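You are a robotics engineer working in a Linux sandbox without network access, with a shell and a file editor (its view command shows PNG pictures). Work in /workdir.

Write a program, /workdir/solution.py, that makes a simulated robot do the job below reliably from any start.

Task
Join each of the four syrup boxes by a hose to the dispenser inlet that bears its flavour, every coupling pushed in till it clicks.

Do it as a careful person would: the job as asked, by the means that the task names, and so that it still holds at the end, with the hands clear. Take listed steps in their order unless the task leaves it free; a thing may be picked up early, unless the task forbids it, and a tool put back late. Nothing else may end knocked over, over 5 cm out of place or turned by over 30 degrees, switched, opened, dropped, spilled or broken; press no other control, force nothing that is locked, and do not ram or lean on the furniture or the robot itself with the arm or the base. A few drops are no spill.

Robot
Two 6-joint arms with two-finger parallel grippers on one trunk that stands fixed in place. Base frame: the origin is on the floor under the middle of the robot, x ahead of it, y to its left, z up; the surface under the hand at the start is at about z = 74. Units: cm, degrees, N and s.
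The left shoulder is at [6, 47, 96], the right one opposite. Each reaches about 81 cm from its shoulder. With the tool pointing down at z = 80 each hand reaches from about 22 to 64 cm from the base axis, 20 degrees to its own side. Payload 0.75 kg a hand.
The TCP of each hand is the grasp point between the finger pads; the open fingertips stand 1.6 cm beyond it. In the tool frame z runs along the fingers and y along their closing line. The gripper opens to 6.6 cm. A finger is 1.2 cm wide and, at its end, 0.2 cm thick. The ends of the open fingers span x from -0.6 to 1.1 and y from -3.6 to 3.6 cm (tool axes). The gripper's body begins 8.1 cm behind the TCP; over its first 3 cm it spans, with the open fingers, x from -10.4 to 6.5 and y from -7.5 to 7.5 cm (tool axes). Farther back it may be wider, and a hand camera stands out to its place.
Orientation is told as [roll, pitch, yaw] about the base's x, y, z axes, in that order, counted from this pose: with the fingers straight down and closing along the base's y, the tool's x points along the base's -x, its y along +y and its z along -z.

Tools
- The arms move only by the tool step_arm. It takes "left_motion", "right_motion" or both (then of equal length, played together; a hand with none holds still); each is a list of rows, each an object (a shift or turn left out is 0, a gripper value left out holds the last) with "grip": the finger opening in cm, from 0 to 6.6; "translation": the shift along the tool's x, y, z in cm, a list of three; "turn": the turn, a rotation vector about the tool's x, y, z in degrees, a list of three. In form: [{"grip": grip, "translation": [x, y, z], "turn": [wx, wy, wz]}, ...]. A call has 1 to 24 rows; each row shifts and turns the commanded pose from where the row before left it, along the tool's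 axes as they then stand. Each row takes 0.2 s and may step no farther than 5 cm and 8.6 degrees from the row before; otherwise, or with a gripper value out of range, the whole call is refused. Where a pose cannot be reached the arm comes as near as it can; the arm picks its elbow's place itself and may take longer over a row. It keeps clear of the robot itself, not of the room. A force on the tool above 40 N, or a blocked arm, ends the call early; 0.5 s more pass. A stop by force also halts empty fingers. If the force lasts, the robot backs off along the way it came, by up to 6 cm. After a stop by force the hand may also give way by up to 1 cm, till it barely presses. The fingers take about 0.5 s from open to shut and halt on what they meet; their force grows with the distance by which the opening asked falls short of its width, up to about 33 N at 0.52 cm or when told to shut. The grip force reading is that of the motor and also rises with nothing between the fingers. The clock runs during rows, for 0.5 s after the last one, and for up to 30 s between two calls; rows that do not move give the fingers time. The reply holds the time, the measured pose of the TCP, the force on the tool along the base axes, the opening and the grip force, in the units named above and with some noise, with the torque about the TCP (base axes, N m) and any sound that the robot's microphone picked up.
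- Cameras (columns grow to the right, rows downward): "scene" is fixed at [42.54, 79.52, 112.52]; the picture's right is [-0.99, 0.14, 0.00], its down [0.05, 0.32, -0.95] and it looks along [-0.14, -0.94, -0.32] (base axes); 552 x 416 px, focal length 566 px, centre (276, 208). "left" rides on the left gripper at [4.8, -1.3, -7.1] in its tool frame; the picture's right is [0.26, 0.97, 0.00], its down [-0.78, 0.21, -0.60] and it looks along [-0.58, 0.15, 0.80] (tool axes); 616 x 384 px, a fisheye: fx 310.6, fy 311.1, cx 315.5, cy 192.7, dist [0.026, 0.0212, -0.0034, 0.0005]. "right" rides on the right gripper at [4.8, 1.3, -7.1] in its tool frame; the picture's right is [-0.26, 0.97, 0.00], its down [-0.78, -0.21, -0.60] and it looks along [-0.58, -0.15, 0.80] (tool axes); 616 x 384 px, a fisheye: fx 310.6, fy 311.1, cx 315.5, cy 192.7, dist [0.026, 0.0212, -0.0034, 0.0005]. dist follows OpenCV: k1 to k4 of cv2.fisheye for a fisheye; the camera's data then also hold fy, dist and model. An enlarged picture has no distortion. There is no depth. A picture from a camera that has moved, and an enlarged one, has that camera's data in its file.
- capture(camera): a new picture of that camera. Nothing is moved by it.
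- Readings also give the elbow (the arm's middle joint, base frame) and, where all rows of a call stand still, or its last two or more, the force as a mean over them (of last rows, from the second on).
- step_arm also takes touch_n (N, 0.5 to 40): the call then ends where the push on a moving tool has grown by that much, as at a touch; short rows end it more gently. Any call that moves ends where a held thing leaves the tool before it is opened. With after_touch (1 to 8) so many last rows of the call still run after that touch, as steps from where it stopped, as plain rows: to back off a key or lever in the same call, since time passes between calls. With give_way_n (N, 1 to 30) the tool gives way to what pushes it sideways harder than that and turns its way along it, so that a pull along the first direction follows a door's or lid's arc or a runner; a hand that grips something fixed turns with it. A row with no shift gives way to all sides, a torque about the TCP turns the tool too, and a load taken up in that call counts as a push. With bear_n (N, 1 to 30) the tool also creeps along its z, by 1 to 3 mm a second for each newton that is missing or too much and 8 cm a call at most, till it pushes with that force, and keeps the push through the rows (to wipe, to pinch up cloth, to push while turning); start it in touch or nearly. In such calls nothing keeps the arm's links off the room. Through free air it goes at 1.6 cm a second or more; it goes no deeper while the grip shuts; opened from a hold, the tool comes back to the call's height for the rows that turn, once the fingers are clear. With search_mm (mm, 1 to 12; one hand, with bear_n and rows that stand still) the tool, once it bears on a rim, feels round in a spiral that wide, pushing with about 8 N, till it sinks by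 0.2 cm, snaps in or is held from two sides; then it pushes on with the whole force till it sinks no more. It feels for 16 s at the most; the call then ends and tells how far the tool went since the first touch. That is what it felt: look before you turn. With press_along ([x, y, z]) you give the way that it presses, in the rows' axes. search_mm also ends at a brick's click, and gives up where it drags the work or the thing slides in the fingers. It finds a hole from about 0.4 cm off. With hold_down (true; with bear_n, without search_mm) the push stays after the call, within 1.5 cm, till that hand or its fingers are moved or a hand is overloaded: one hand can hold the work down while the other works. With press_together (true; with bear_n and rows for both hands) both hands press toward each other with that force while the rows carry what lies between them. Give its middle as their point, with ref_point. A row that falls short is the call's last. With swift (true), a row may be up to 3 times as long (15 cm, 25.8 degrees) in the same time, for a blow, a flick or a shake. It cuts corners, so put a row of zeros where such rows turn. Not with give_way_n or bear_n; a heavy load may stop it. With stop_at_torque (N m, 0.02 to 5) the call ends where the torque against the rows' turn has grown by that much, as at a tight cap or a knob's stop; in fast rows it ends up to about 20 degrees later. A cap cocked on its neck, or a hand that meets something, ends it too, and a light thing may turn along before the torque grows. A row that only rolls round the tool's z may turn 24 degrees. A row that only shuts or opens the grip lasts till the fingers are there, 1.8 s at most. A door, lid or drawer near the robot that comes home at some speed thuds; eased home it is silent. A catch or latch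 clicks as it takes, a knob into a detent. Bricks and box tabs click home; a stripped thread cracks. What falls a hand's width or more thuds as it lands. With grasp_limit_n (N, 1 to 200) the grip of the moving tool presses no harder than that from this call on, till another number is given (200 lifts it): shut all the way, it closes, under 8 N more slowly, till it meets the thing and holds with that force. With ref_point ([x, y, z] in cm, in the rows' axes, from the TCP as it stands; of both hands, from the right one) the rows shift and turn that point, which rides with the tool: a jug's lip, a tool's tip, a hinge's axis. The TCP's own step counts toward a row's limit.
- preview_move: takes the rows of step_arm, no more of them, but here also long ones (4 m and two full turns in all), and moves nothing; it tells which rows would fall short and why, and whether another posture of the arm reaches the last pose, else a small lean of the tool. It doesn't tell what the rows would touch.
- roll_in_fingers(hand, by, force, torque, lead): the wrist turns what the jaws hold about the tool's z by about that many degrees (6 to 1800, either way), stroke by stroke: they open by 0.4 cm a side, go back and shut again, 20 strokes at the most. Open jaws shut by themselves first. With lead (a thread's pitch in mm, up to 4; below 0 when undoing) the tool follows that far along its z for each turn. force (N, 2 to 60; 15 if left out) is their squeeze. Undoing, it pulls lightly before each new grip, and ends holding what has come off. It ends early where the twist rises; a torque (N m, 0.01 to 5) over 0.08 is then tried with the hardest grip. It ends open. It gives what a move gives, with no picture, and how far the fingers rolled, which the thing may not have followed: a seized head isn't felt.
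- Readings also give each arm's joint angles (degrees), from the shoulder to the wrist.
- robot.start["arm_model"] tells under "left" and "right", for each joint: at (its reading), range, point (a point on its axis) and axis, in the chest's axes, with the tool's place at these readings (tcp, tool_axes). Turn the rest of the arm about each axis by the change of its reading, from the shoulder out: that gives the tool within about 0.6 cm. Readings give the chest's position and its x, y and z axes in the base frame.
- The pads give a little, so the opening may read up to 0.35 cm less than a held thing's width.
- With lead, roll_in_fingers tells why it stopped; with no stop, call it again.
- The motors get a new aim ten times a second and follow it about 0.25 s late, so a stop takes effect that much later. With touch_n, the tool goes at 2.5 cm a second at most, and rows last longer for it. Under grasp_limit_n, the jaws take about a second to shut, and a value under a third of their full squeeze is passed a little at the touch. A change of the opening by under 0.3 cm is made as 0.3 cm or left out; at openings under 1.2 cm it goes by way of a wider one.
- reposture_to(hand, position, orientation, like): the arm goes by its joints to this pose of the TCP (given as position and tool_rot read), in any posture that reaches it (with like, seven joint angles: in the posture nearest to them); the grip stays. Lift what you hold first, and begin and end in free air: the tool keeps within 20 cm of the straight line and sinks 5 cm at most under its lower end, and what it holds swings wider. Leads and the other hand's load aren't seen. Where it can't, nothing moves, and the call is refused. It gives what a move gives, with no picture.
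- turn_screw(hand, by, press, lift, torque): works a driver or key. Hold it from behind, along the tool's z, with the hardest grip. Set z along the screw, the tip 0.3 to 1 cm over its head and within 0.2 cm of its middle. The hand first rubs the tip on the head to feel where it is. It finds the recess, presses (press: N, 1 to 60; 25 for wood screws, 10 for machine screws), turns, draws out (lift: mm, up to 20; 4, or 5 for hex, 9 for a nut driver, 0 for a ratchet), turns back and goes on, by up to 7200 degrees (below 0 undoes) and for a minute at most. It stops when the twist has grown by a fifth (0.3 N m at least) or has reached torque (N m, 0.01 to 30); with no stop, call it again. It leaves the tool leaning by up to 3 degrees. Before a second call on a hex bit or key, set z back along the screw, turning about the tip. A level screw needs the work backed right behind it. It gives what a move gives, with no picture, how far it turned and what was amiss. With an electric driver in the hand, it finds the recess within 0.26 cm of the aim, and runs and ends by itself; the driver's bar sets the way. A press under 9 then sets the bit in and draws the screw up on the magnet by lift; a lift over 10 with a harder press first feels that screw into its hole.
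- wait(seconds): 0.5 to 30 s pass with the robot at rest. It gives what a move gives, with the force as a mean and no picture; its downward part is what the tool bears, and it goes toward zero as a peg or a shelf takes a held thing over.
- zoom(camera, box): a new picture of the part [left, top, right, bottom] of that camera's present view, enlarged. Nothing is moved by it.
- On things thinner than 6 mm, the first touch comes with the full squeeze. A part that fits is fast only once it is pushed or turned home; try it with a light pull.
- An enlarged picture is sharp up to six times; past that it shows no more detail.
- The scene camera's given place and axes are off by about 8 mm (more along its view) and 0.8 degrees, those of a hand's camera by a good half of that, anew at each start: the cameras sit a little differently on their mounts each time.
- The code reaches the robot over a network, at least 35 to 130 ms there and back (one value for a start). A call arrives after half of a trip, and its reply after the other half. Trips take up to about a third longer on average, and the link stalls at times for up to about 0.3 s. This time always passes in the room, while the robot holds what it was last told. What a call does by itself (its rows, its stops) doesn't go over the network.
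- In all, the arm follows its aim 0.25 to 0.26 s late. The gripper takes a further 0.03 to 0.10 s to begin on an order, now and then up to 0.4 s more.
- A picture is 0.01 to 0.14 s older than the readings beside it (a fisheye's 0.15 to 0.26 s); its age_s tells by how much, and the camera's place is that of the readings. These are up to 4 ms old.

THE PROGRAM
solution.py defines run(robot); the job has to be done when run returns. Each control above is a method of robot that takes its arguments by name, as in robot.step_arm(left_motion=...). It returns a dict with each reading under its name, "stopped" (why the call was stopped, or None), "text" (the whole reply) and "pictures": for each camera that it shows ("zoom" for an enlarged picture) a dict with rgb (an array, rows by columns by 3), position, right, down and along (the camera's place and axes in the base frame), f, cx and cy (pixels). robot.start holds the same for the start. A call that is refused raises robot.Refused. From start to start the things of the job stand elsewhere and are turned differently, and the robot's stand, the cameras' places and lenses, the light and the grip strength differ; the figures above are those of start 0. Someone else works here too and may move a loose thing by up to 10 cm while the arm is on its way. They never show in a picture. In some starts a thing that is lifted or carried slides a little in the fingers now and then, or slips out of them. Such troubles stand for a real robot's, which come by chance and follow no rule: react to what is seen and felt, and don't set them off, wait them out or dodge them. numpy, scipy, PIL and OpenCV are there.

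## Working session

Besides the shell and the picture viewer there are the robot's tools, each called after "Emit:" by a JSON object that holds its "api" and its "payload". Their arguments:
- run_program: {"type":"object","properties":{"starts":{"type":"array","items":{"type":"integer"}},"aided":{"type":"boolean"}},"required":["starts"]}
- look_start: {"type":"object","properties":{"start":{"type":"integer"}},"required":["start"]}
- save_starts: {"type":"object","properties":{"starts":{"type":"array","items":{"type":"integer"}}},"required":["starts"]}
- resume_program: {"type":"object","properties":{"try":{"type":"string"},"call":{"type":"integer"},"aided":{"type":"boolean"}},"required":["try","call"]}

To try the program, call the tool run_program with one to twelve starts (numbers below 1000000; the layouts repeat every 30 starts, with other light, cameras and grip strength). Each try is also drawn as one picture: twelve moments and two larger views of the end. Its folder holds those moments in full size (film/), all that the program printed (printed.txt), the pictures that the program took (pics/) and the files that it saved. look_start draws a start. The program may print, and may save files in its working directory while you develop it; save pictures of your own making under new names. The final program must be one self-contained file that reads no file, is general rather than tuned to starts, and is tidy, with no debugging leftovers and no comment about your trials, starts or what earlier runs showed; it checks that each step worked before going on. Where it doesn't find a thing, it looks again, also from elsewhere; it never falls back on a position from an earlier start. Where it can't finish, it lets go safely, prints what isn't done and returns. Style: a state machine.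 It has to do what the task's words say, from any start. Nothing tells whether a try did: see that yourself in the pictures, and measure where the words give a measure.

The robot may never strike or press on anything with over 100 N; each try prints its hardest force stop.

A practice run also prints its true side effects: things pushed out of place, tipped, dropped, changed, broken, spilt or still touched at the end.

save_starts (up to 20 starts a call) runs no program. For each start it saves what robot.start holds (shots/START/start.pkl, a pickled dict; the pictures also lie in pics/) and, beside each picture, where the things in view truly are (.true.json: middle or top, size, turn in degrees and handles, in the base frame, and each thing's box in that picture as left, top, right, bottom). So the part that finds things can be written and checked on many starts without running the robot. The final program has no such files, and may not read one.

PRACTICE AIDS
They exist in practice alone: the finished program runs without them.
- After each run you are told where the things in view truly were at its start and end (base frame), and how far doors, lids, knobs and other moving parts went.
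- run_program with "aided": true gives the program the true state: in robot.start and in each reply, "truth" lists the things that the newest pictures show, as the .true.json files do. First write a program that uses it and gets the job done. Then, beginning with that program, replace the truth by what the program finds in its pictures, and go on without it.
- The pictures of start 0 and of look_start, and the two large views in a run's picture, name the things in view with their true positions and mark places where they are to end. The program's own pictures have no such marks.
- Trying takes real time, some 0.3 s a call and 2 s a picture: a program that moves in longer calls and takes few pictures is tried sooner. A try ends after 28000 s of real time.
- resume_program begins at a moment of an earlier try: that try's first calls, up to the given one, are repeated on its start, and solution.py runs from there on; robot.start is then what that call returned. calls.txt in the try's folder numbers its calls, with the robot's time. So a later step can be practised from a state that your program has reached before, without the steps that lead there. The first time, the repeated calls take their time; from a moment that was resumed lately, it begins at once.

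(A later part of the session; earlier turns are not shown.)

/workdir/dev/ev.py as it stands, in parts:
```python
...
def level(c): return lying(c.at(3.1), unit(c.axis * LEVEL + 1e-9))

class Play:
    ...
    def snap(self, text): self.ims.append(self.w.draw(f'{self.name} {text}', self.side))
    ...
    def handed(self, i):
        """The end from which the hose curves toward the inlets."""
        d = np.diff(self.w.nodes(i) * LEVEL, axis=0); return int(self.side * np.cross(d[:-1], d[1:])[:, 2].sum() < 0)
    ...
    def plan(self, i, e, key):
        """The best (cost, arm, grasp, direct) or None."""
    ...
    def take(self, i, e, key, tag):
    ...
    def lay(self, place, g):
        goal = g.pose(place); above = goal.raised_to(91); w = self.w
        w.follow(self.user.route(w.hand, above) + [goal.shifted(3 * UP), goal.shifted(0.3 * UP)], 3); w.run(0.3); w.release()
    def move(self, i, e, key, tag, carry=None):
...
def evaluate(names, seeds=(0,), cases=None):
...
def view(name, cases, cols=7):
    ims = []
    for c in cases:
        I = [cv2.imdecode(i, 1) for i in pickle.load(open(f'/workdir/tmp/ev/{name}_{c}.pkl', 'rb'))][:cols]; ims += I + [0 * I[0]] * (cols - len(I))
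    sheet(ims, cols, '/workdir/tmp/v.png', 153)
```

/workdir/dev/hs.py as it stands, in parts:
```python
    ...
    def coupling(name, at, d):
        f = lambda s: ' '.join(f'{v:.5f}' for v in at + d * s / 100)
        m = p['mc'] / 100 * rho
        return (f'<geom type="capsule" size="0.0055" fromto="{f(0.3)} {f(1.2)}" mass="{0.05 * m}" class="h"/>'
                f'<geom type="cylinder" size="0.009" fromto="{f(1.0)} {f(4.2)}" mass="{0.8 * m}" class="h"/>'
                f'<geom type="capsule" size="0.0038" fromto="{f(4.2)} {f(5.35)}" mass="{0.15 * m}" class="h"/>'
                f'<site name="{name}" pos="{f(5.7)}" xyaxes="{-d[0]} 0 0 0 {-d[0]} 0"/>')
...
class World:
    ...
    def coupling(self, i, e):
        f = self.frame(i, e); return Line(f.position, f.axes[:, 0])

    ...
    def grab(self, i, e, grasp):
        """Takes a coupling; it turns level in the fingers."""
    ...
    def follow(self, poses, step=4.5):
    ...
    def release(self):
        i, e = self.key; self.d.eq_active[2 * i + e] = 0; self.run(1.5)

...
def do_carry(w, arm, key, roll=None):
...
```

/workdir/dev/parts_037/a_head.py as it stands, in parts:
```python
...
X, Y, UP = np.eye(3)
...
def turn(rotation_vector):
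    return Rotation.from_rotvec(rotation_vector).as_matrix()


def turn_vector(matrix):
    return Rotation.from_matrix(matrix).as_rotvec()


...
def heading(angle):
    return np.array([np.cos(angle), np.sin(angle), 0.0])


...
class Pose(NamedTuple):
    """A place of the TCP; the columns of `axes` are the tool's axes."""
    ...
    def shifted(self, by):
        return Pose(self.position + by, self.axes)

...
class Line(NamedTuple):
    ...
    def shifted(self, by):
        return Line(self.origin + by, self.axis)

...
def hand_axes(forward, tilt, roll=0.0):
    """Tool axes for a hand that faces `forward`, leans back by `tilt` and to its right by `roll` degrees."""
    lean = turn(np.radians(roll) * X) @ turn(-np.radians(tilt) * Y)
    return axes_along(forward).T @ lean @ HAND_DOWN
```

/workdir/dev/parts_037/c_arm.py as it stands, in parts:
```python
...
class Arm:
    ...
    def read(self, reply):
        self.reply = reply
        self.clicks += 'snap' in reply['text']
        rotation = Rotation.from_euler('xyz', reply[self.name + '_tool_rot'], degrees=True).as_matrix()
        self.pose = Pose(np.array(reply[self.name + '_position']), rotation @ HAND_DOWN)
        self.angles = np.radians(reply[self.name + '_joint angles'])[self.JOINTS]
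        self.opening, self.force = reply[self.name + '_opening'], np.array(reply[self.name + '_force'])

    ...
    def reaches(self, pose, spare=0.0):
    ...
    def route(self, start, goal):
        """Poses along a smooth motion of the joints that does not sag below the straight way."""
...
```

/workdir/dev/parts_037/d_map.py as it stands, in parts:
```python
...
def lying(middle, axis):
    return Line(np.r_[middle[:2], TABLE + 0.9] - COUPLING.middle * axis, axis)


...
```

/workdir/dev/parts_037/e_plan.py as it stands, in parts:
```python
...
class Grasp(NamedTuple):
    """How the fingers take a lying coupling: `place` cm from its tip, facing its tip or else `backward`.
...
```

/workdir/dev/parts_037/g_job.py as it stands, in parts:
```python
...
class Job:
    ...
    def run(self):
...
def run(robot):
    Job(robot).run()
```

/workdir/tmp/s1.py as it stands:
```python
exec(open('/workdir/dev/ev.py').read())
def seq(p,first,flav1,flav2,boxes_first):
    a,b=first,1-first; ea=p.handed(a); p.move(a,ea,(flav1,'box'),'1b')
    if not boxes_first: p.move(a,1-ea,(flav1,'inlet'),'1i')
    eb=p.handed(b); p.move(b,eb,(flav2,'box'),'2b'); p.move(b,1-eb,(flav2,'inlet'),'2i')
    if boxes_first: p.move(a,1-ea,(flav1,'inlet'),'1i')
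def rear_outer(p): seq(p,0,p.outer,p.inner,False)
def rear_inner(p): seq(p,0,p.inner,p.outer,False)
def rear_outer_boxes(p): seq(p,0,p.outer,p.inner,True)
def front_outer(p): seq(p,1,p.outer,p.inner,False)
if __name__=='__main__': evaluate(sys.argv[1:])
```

View /workdir/tmp/v.png

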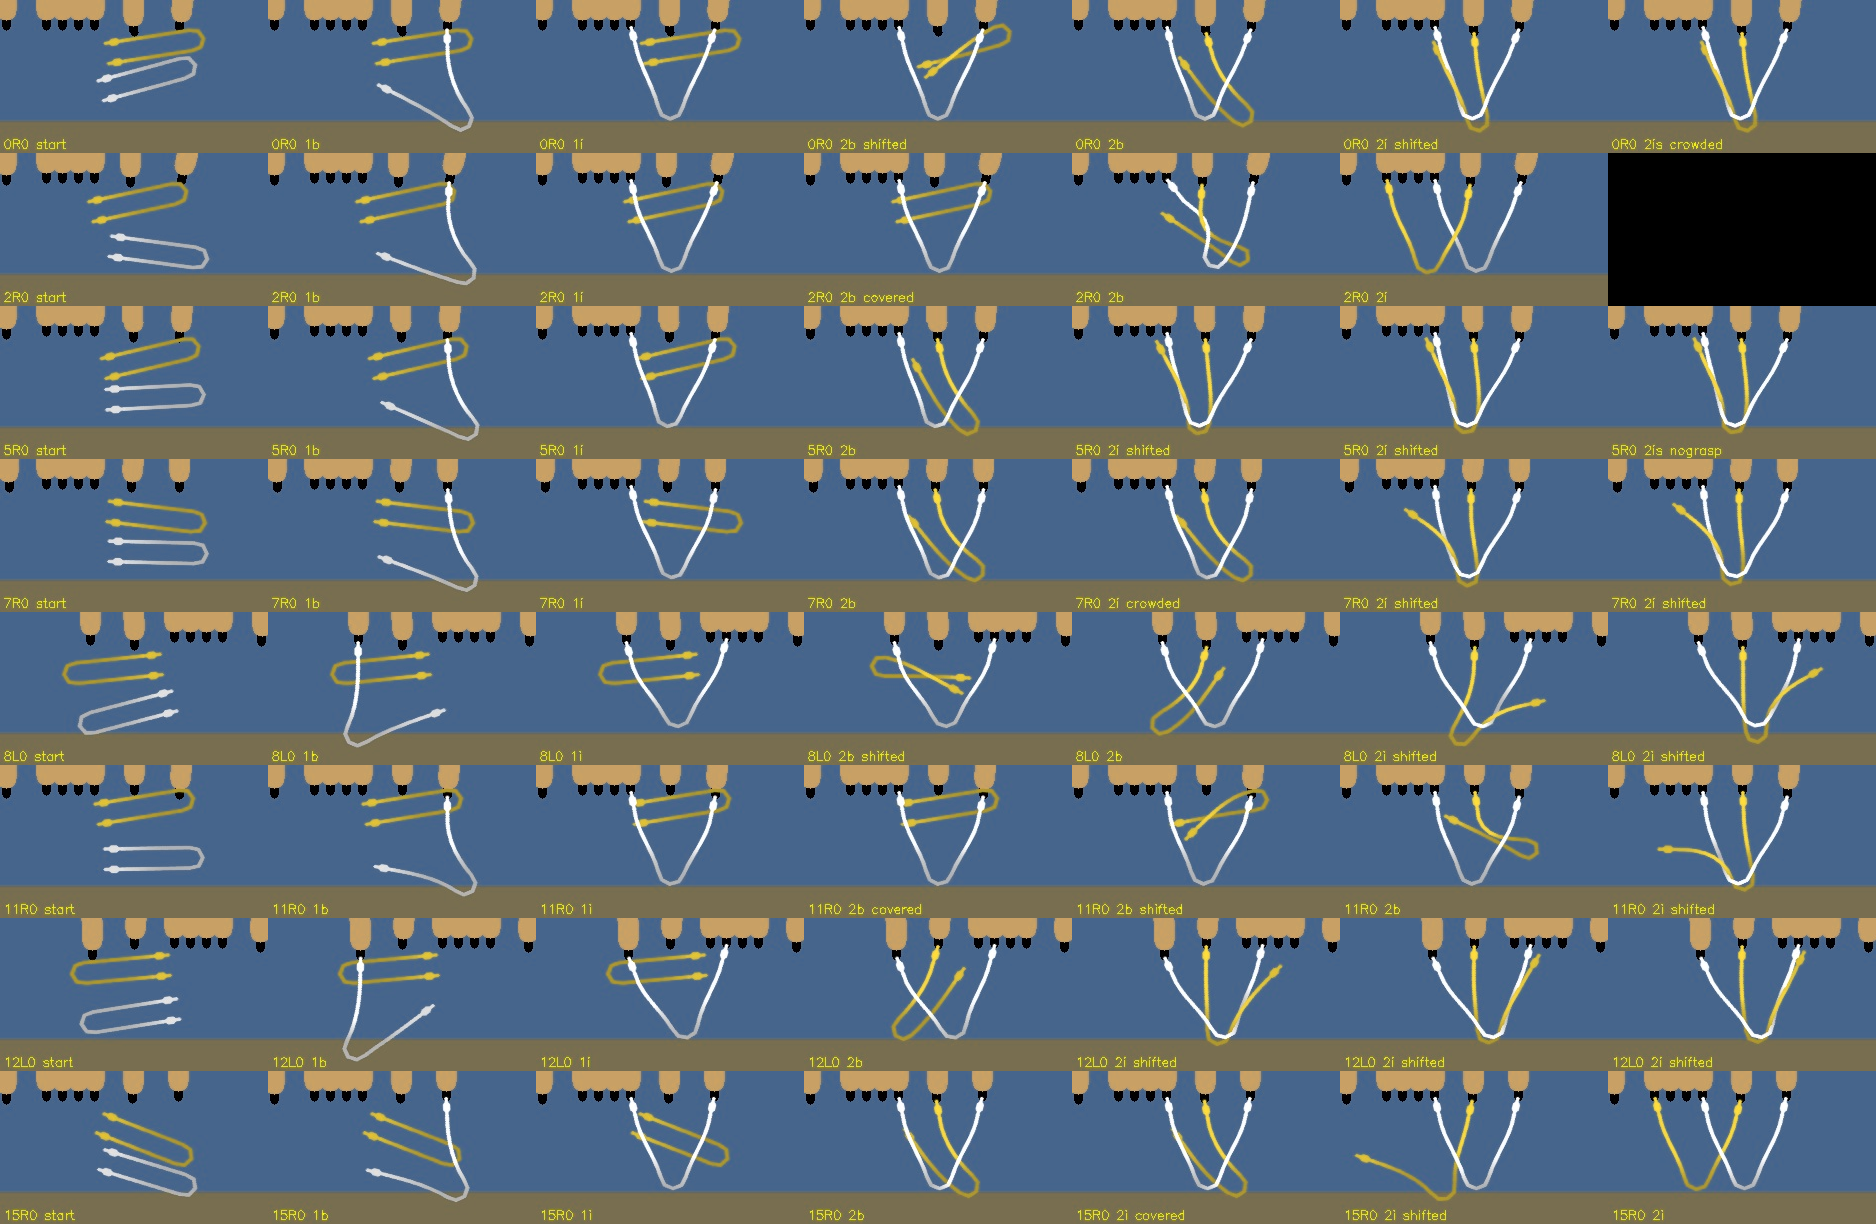

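```bash
cd /workdir && cat > tmp/s2.py <<'E'
exec(open('/workdir/tmp/s1.py').read().split("if __name__")[0])
def high(p, x, y, z, tilt=95):
    """A pose with the TCP at this place (y from the middle, outward), facing as near to ahead as the arm allows."""
    w=p.w; pos=np.array([w.xf+x, w.yd+p.side*y, z]); arm=p.user
    for t,h in sorted(itertools.product((tilt,tilt-10,tilt-20,tilt+10,tilt-35),range(-60,61,10)),key=lambda o:abs(o[1])+abs(o[0]-tilt)):
        pose=Pose(pos,hand_axes(heading(np.radians(h)),t))
        if arm.reaches(pose,0.5): return pose
    p.events.append('unreach'); return Pose(pos,hand_axes(X,tilt))
def go(p,pose,step=2.5): p.w.follow(p.user.route(p.w.hand,pose),step)
def hoist(p,x=-4,y=28,z=144):
    w=p.w; top=high(p,x,y,z); a=w.hand
    mid=Pose((a.position+top.position)/2, a.axes@turn(turn_vector(a.axes.T@top.axes)/2))
    w.follow([mid,top],2.5); w.run(1.5); p.snap('hoisted')
def lay_for(p,key,tx,ty):
    go(p,high(p,tx,ty,144)); p.w.run(1.5); go(p,high(p,tx,ty,124,80),2)
    b=p.w.sockets[key].origin
    go(p,Pose(np.array([b[0]-5,(b[1]+p.w.hand.position[1])/2,105]),hand_axes(X,50))); do_carry(p.w,p.user,key)
def hoisted(p,tx,ty):
    def f(key): hoist(p); lay_for(p,key,tx,ty)
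    return f
def park(p,i,e):
    w=p.w; p.take(i,e,None,'pk'); hoist(p)
    go(p,high(p,-3,54,144)); w.run(1.5); go(p,high(p,-3,54,124,80),2); go(p,Pose(np.array([w.xf-1,w.yd+p.side*55,100]),hand_axes(X,45)))
    p.lay(lying(np.array([w.xf-1,w.yd+p.side*55]),-X),Grasp()); p.snap('parked')
def ri_hoist(p):
    e=p.handed(0); p.move(0,e,(p.inner,'box'),'1b'); p.move(0,1-e,(p.inner,'inlet'),'1i')
    e=p.handed(1); p.move(1,e,(p.outer,'box'),'2b',hoisted(p,-9,30)); p.move(1,1-e,(p.outer,'inlet'),'2i')
def parked(p):
    park(p,1,p.handed(1))
    e=p.handed(0); p.move(0,e,(p.inner,'box'),'1b'); p.move(0,1-e,(p.inner,'inlet'),'1i')
    e=p.handed(1); p.move(1,e,(p.outer,'box'),'2b',hoisted(p,-9,30)); p.move(1,1-e,(p.outer,'inlet'),'2i')
if __name__=='__main__': evaluate(sys.argv[1:])
E
export OMP_NUM_THREADS=1 OPENBLAS_NUM_THREADS=1; timeout 1500 python3 tmp/s2.py parked ri_hoist > tmp/o.txt 2>&1; cat tmp/o.txt
```

```text
parked apart 25/41 troubled {'1b:fell': 1, '1b:pull': 4, '1i:pull': 1, '2b:crowded': 2, '2b:fell': 3, '2b:pull': 2, '2b:tilted': 4, '2bs:tilted': 2, '2i:covered': 11, '2i:nograsp': 2, '2i:pull': 1, '2i:tilted': 1, '2is:tilted': 1, 'shift1': 37, 'shift2': 8, 'unreach': 15} 
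      0R0! 1L0! 2L0! 5R0 6L0! 7L0 8L0 8R0 10L0! 11L0! 12L0 15R0 17R0! 18L0! 18R0! 19R0 21L0 23L0 24R0 25L0 25R0 26L0 26R0 27R0! 29L0!
parked crossed 9/19 troubled {'1b:crowded': 1, '1b:pull': 2, '1i:pull': 1, '2b:crowded': 2, '2b:fell': 2, '2i:covered': 4, '2i:crowded': 1, 'shift1': 10, 'shift2': 2, 'shift3': 1} 
      1R0 3R0 6R0 9R0! 10R0! 12R0 14R0! 16R0! 22R0!
   221 s
ri_hoist apart 17/41 troubled {'1b:fell': 1, '1i:pull': 1, '2b:covered': 1, '2b:pull': 6, '2bs:crowded': 2, '2i:covered': 10, '2i:pull': 1, 'shift1': 47, 'shift2': 7} 
      0R0 2L0! 4R0! 6L0! 7R0! 8R0 10L0! 13L0 17L0 18R0! 20R0 22L0 26L0 27R0! 28L0! 28R0 29R0!
ri_hoist crossed 12/19 troubled {'1b:crowded': 1, '2b:covered': 4, '2b:pull': 4, '2bs:crowded': 2, '2i:covered': 5, '2i:nograsp': 1, '2i:tilted': 1, 'shift1': 19, 'shift2': 1} 
      1R0 4L0! 6R0 12R0 13R0! 14R0! 16L0! 16R0 20L0 21R0 23R0 27L0
   217 s
```

```bash
cd /workdir && python3 - <<'E'
exec(open('/workdir/dev/ev.py').read())
view('parked','0R0 1L0 2L0 5R0 6L0 7L0 8L0'.split(),9)
E
```

```text
(no output)
```

View /workdir/tmp/v.png

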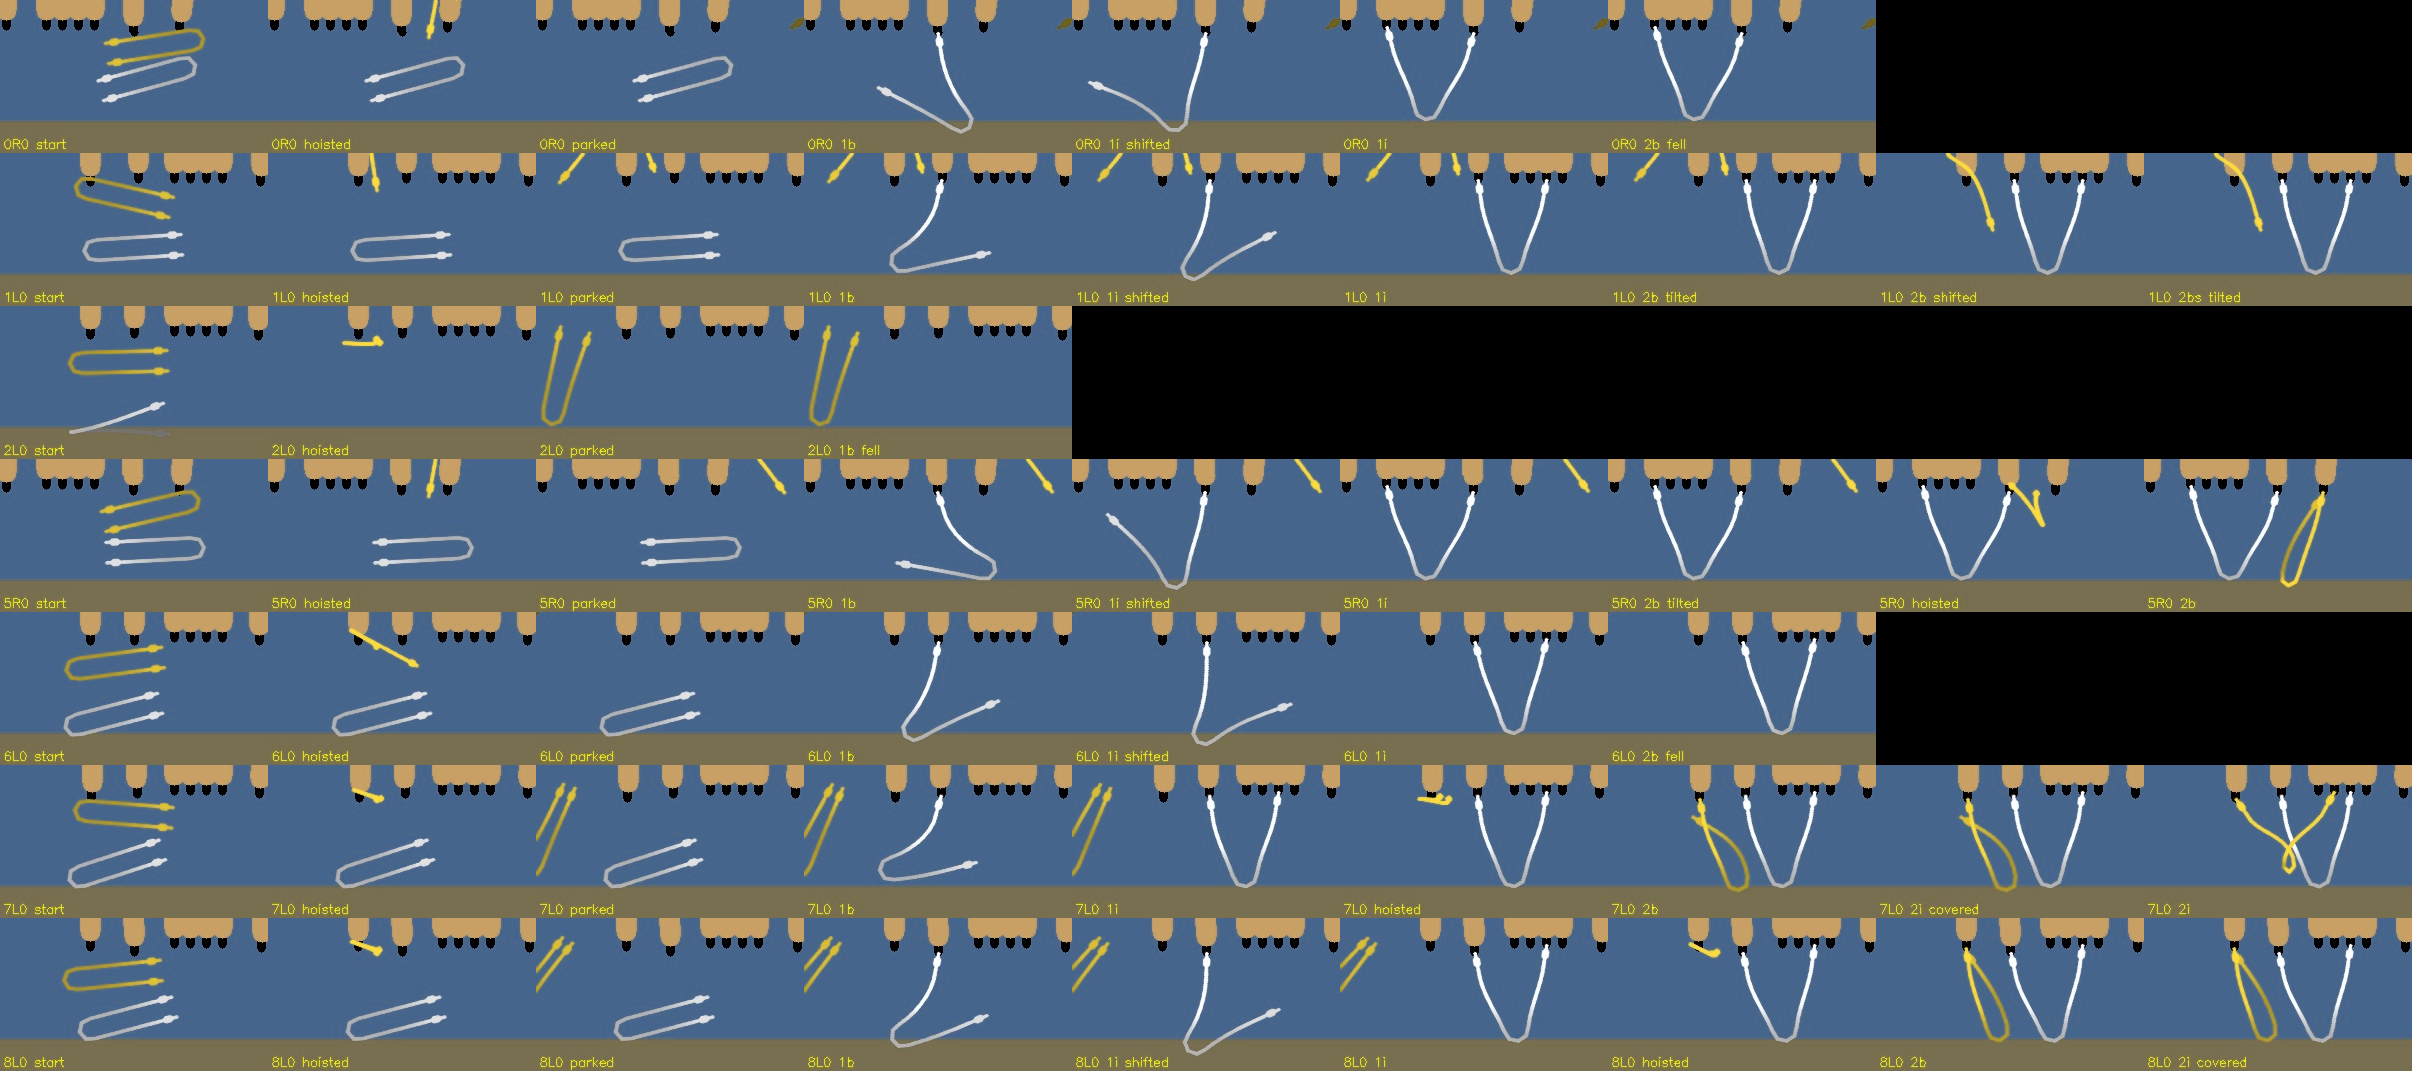

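```bash
cd /workdir && cat > tmp/s3.py <<'E'
exec(open('/workdir/tmp/s2.py').read().split("if __name__")[0])
def front_outer_boxes(p): seq(p,1,p.outer,p.inner,True)
def push(p,i,e,y=30,x=-7,lift=2.5):
    w=p.w; pl=p.plan(i,e,None); c=level(w.coupling(i,e)); w.grab(i,e,pl[2] if pl else Grasp()); p.user=p.arm
    g=Grasp().pose(lying(np.array([w.xf+x,w.yd+p.side*y]),p.side*Y))
    w.follow([w.hand.shifted(lift*UP),g.shifted(lift*UP),g.shifted(.3*UP)],2); w.release(); p.snap('pushed')
def pushed(p):
    push(p,1,p.handed(1)); seq(p,0,p.inner,p.outer,False)
if __name__=='__main__': evaluate(sys.argv[1:])
E
export OMP_NUM_THREADS=1 OPENBLAS_NUM_THREADS=1; timeout 1500 python3 tmp/s3.py pushed front_outer_boxes rear_outer_boxes > tmp/o.txt 2>&1; cat tmp/o.txt
```

```text
Traceback (most recent call last):
  File "/workdir/tmp/s3.py", line 1, in <module>
    exec(open('/workdir/tmp/s2.py').read().split("if __name__")[0])
    ~~~~^^^^^^^^^^^^^^^^^^^^^^^^^^^^^^^^^^^^^^^^^^^^^^^^^^^^^^^^^^^
  File "<string>", line 1
    exec(open('/workdir/tmp/s1.py').read().split("
                                                 ^
SyntaxError: unterminated string literal (detected at line 1)
```

```bash
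cd /workdir; cat tmp/s1.py; echo ------; cat tmp/s2.py; echo ------; cat tmp/s3.py
```

```text
exec(open('/workdir/dev/ev.py').read())
def seq(p,first,flav1,flav2,boxes_first):
    a,b=first,1-first; ea=p.handed(a); p.move(a,ea,(flav1,'box'),'1b')
    if not boxes_first: p.move(a,1-ea,(flav1,'inlet'),'1i')
    eb=p.handed(b); p.move(b,eb,(flav2,'box'),'2b'); p.move(b,1-eb,(flav2,'inlet'),'2i')
    if boxes_first: p.move(a,1-ea,(flav1,'inlet'),'1i')
def rear_outer(p): seq(p,0,p.outer,p.inner,False)
def rear_inner(p): seq(p,0,p.inner,p.outer,False)
def rear_outer_boxes(p): seq(p,0,p.outer,p.inner,True)
def front_outer(p): seq(p,1,p.outer,p.inner,False)
if __name__=='__main__': evaluate(sys.argv[1:])
------
exec(open('/workdir/tmp/s1.py').read().split("if __name__")[0])
def high(p, x, y, z, tilt=95):
    """A pose with the TCP at this place (y from the middle, outward), facing as near to ahead as the arm allows."""
    w=p.w; pos=np.array([w.xf+x, w.yd+p.side*y, z]); arm=p.user
    for t,h in sorted(itertools.product((tilt,tilt-10,tilt-20,tilt+10,tilt-35),range(-60,61,10)),key=lambda o:abs(o[1])+abs(o[0]-tilt)):
        pose=Pose(pos,hand_axes(heading(np.radians(h)),t))
        if arm.reaches(pose,0.5): return pose
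    p.events.append('unreach'); return Pose(pos,hand_axes(X,tilt))
def go(p,pose,step=2.5): p.w.follow(p.user.route(p.w.hand,pose),step)
def hoist(p,x=-4,y=28,z=144):
    w=p.w; top=high(p,x,y,z); a=w.hand
    mid=Pose((a.position+top.position)/2, a.axes@turn(turn_vector(a.axes.T@top.axes)/2))
    w.follow([mid,top],2.5); w.run(1.5); p.snap('hoisted')
def lay_for(p,key,tx,ty):
    go(p,high(p,tx,ty,144)); p.w.run(1.5); go(p,high(p,tx,ty,124,80),2)
    b=p.w.sockets[key].origin
    go(p,Pose(np.array([b[0]-5,(b[1]+p.w.hand.position[1])/2,105]),hand_axes(X,50))); do_carry(p.w,p.user,key)
def hoisted(p,tx,ty):
    def f(key): hoist(p); lay_for(p,key,tx,ty)
    return f
def park(p,i,e):
    w=p.w; p.take(i,e,None,'pk'); hoist(p)
    go(p,high(p,-3,54,144)); w.run(1.5); go(p,high(p,-3,54,124,80),2); go(p,Pose(np.array([w.xf-1,w.yd+p.side*55,100]),hand_axes(X,45)))
    p.lay(lying(np.array([w.xf-1,w.yd+p.side*55]),-X),Grasp()); p.snap('parked')
def ri_hoist(p):
    e=p.handed(0); p.move(0,e,(p.inner,'box'),'1b'); p.move(0,1-e,(p.inner,'inlet'),'1i')
    e=p.handed(1); p.move(1,e,(p.outer,'box'),'2b',hoisted(p,-9,30)); p.move(1,1-e,(p.outer,'inlet'),'2i')
def parked(p):
    park(p,1,p.handed(1))
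    e=p.handed(0); p.move(0,e,(p.inner,'box'),'1b'); p.move(0,1-e,(p.inner,'inlet'),'1i')
    e=p.handed(1); p.move(1,e,(p.outer,'box'),'2b',hoisted(p,-9,30)); p.move(1,1-e,(p.outer,'inlet'),'2i')
if __name__=='__main__': evaluate(sys.argv[1:])
------
exec(open('/workdir/tmp/s2.py').read().split("if __name__")[0])
def front_outer_boxes(p): seq(p,1,p.outer,p.inner,True)
def push(p,i,e,y=30,x=-7,lift=2.5):
    w=p.w; pl=p.plan(i,e,None); c=level(w.coupling(i,e)); w.grab(i,e,pl[2] if pl else Grasp()); p.user=p.arm
    g=Grasp().pose(lying(np.array([w.xf+x,w.yd+p.side*y]),p.side*Y))
    w.follow([w.hand.shifted(lift*UP),g.shifted(lift*UP),g.shifted(.3*UP)],2); w.release(); p.snap('pushed')
def pushed(p):
    push(p,1,p.handed(1)); seq(p,0,p.inner,p.outer,False)
if __name__=='__main__': evaluate(sys.argv[1:])
```

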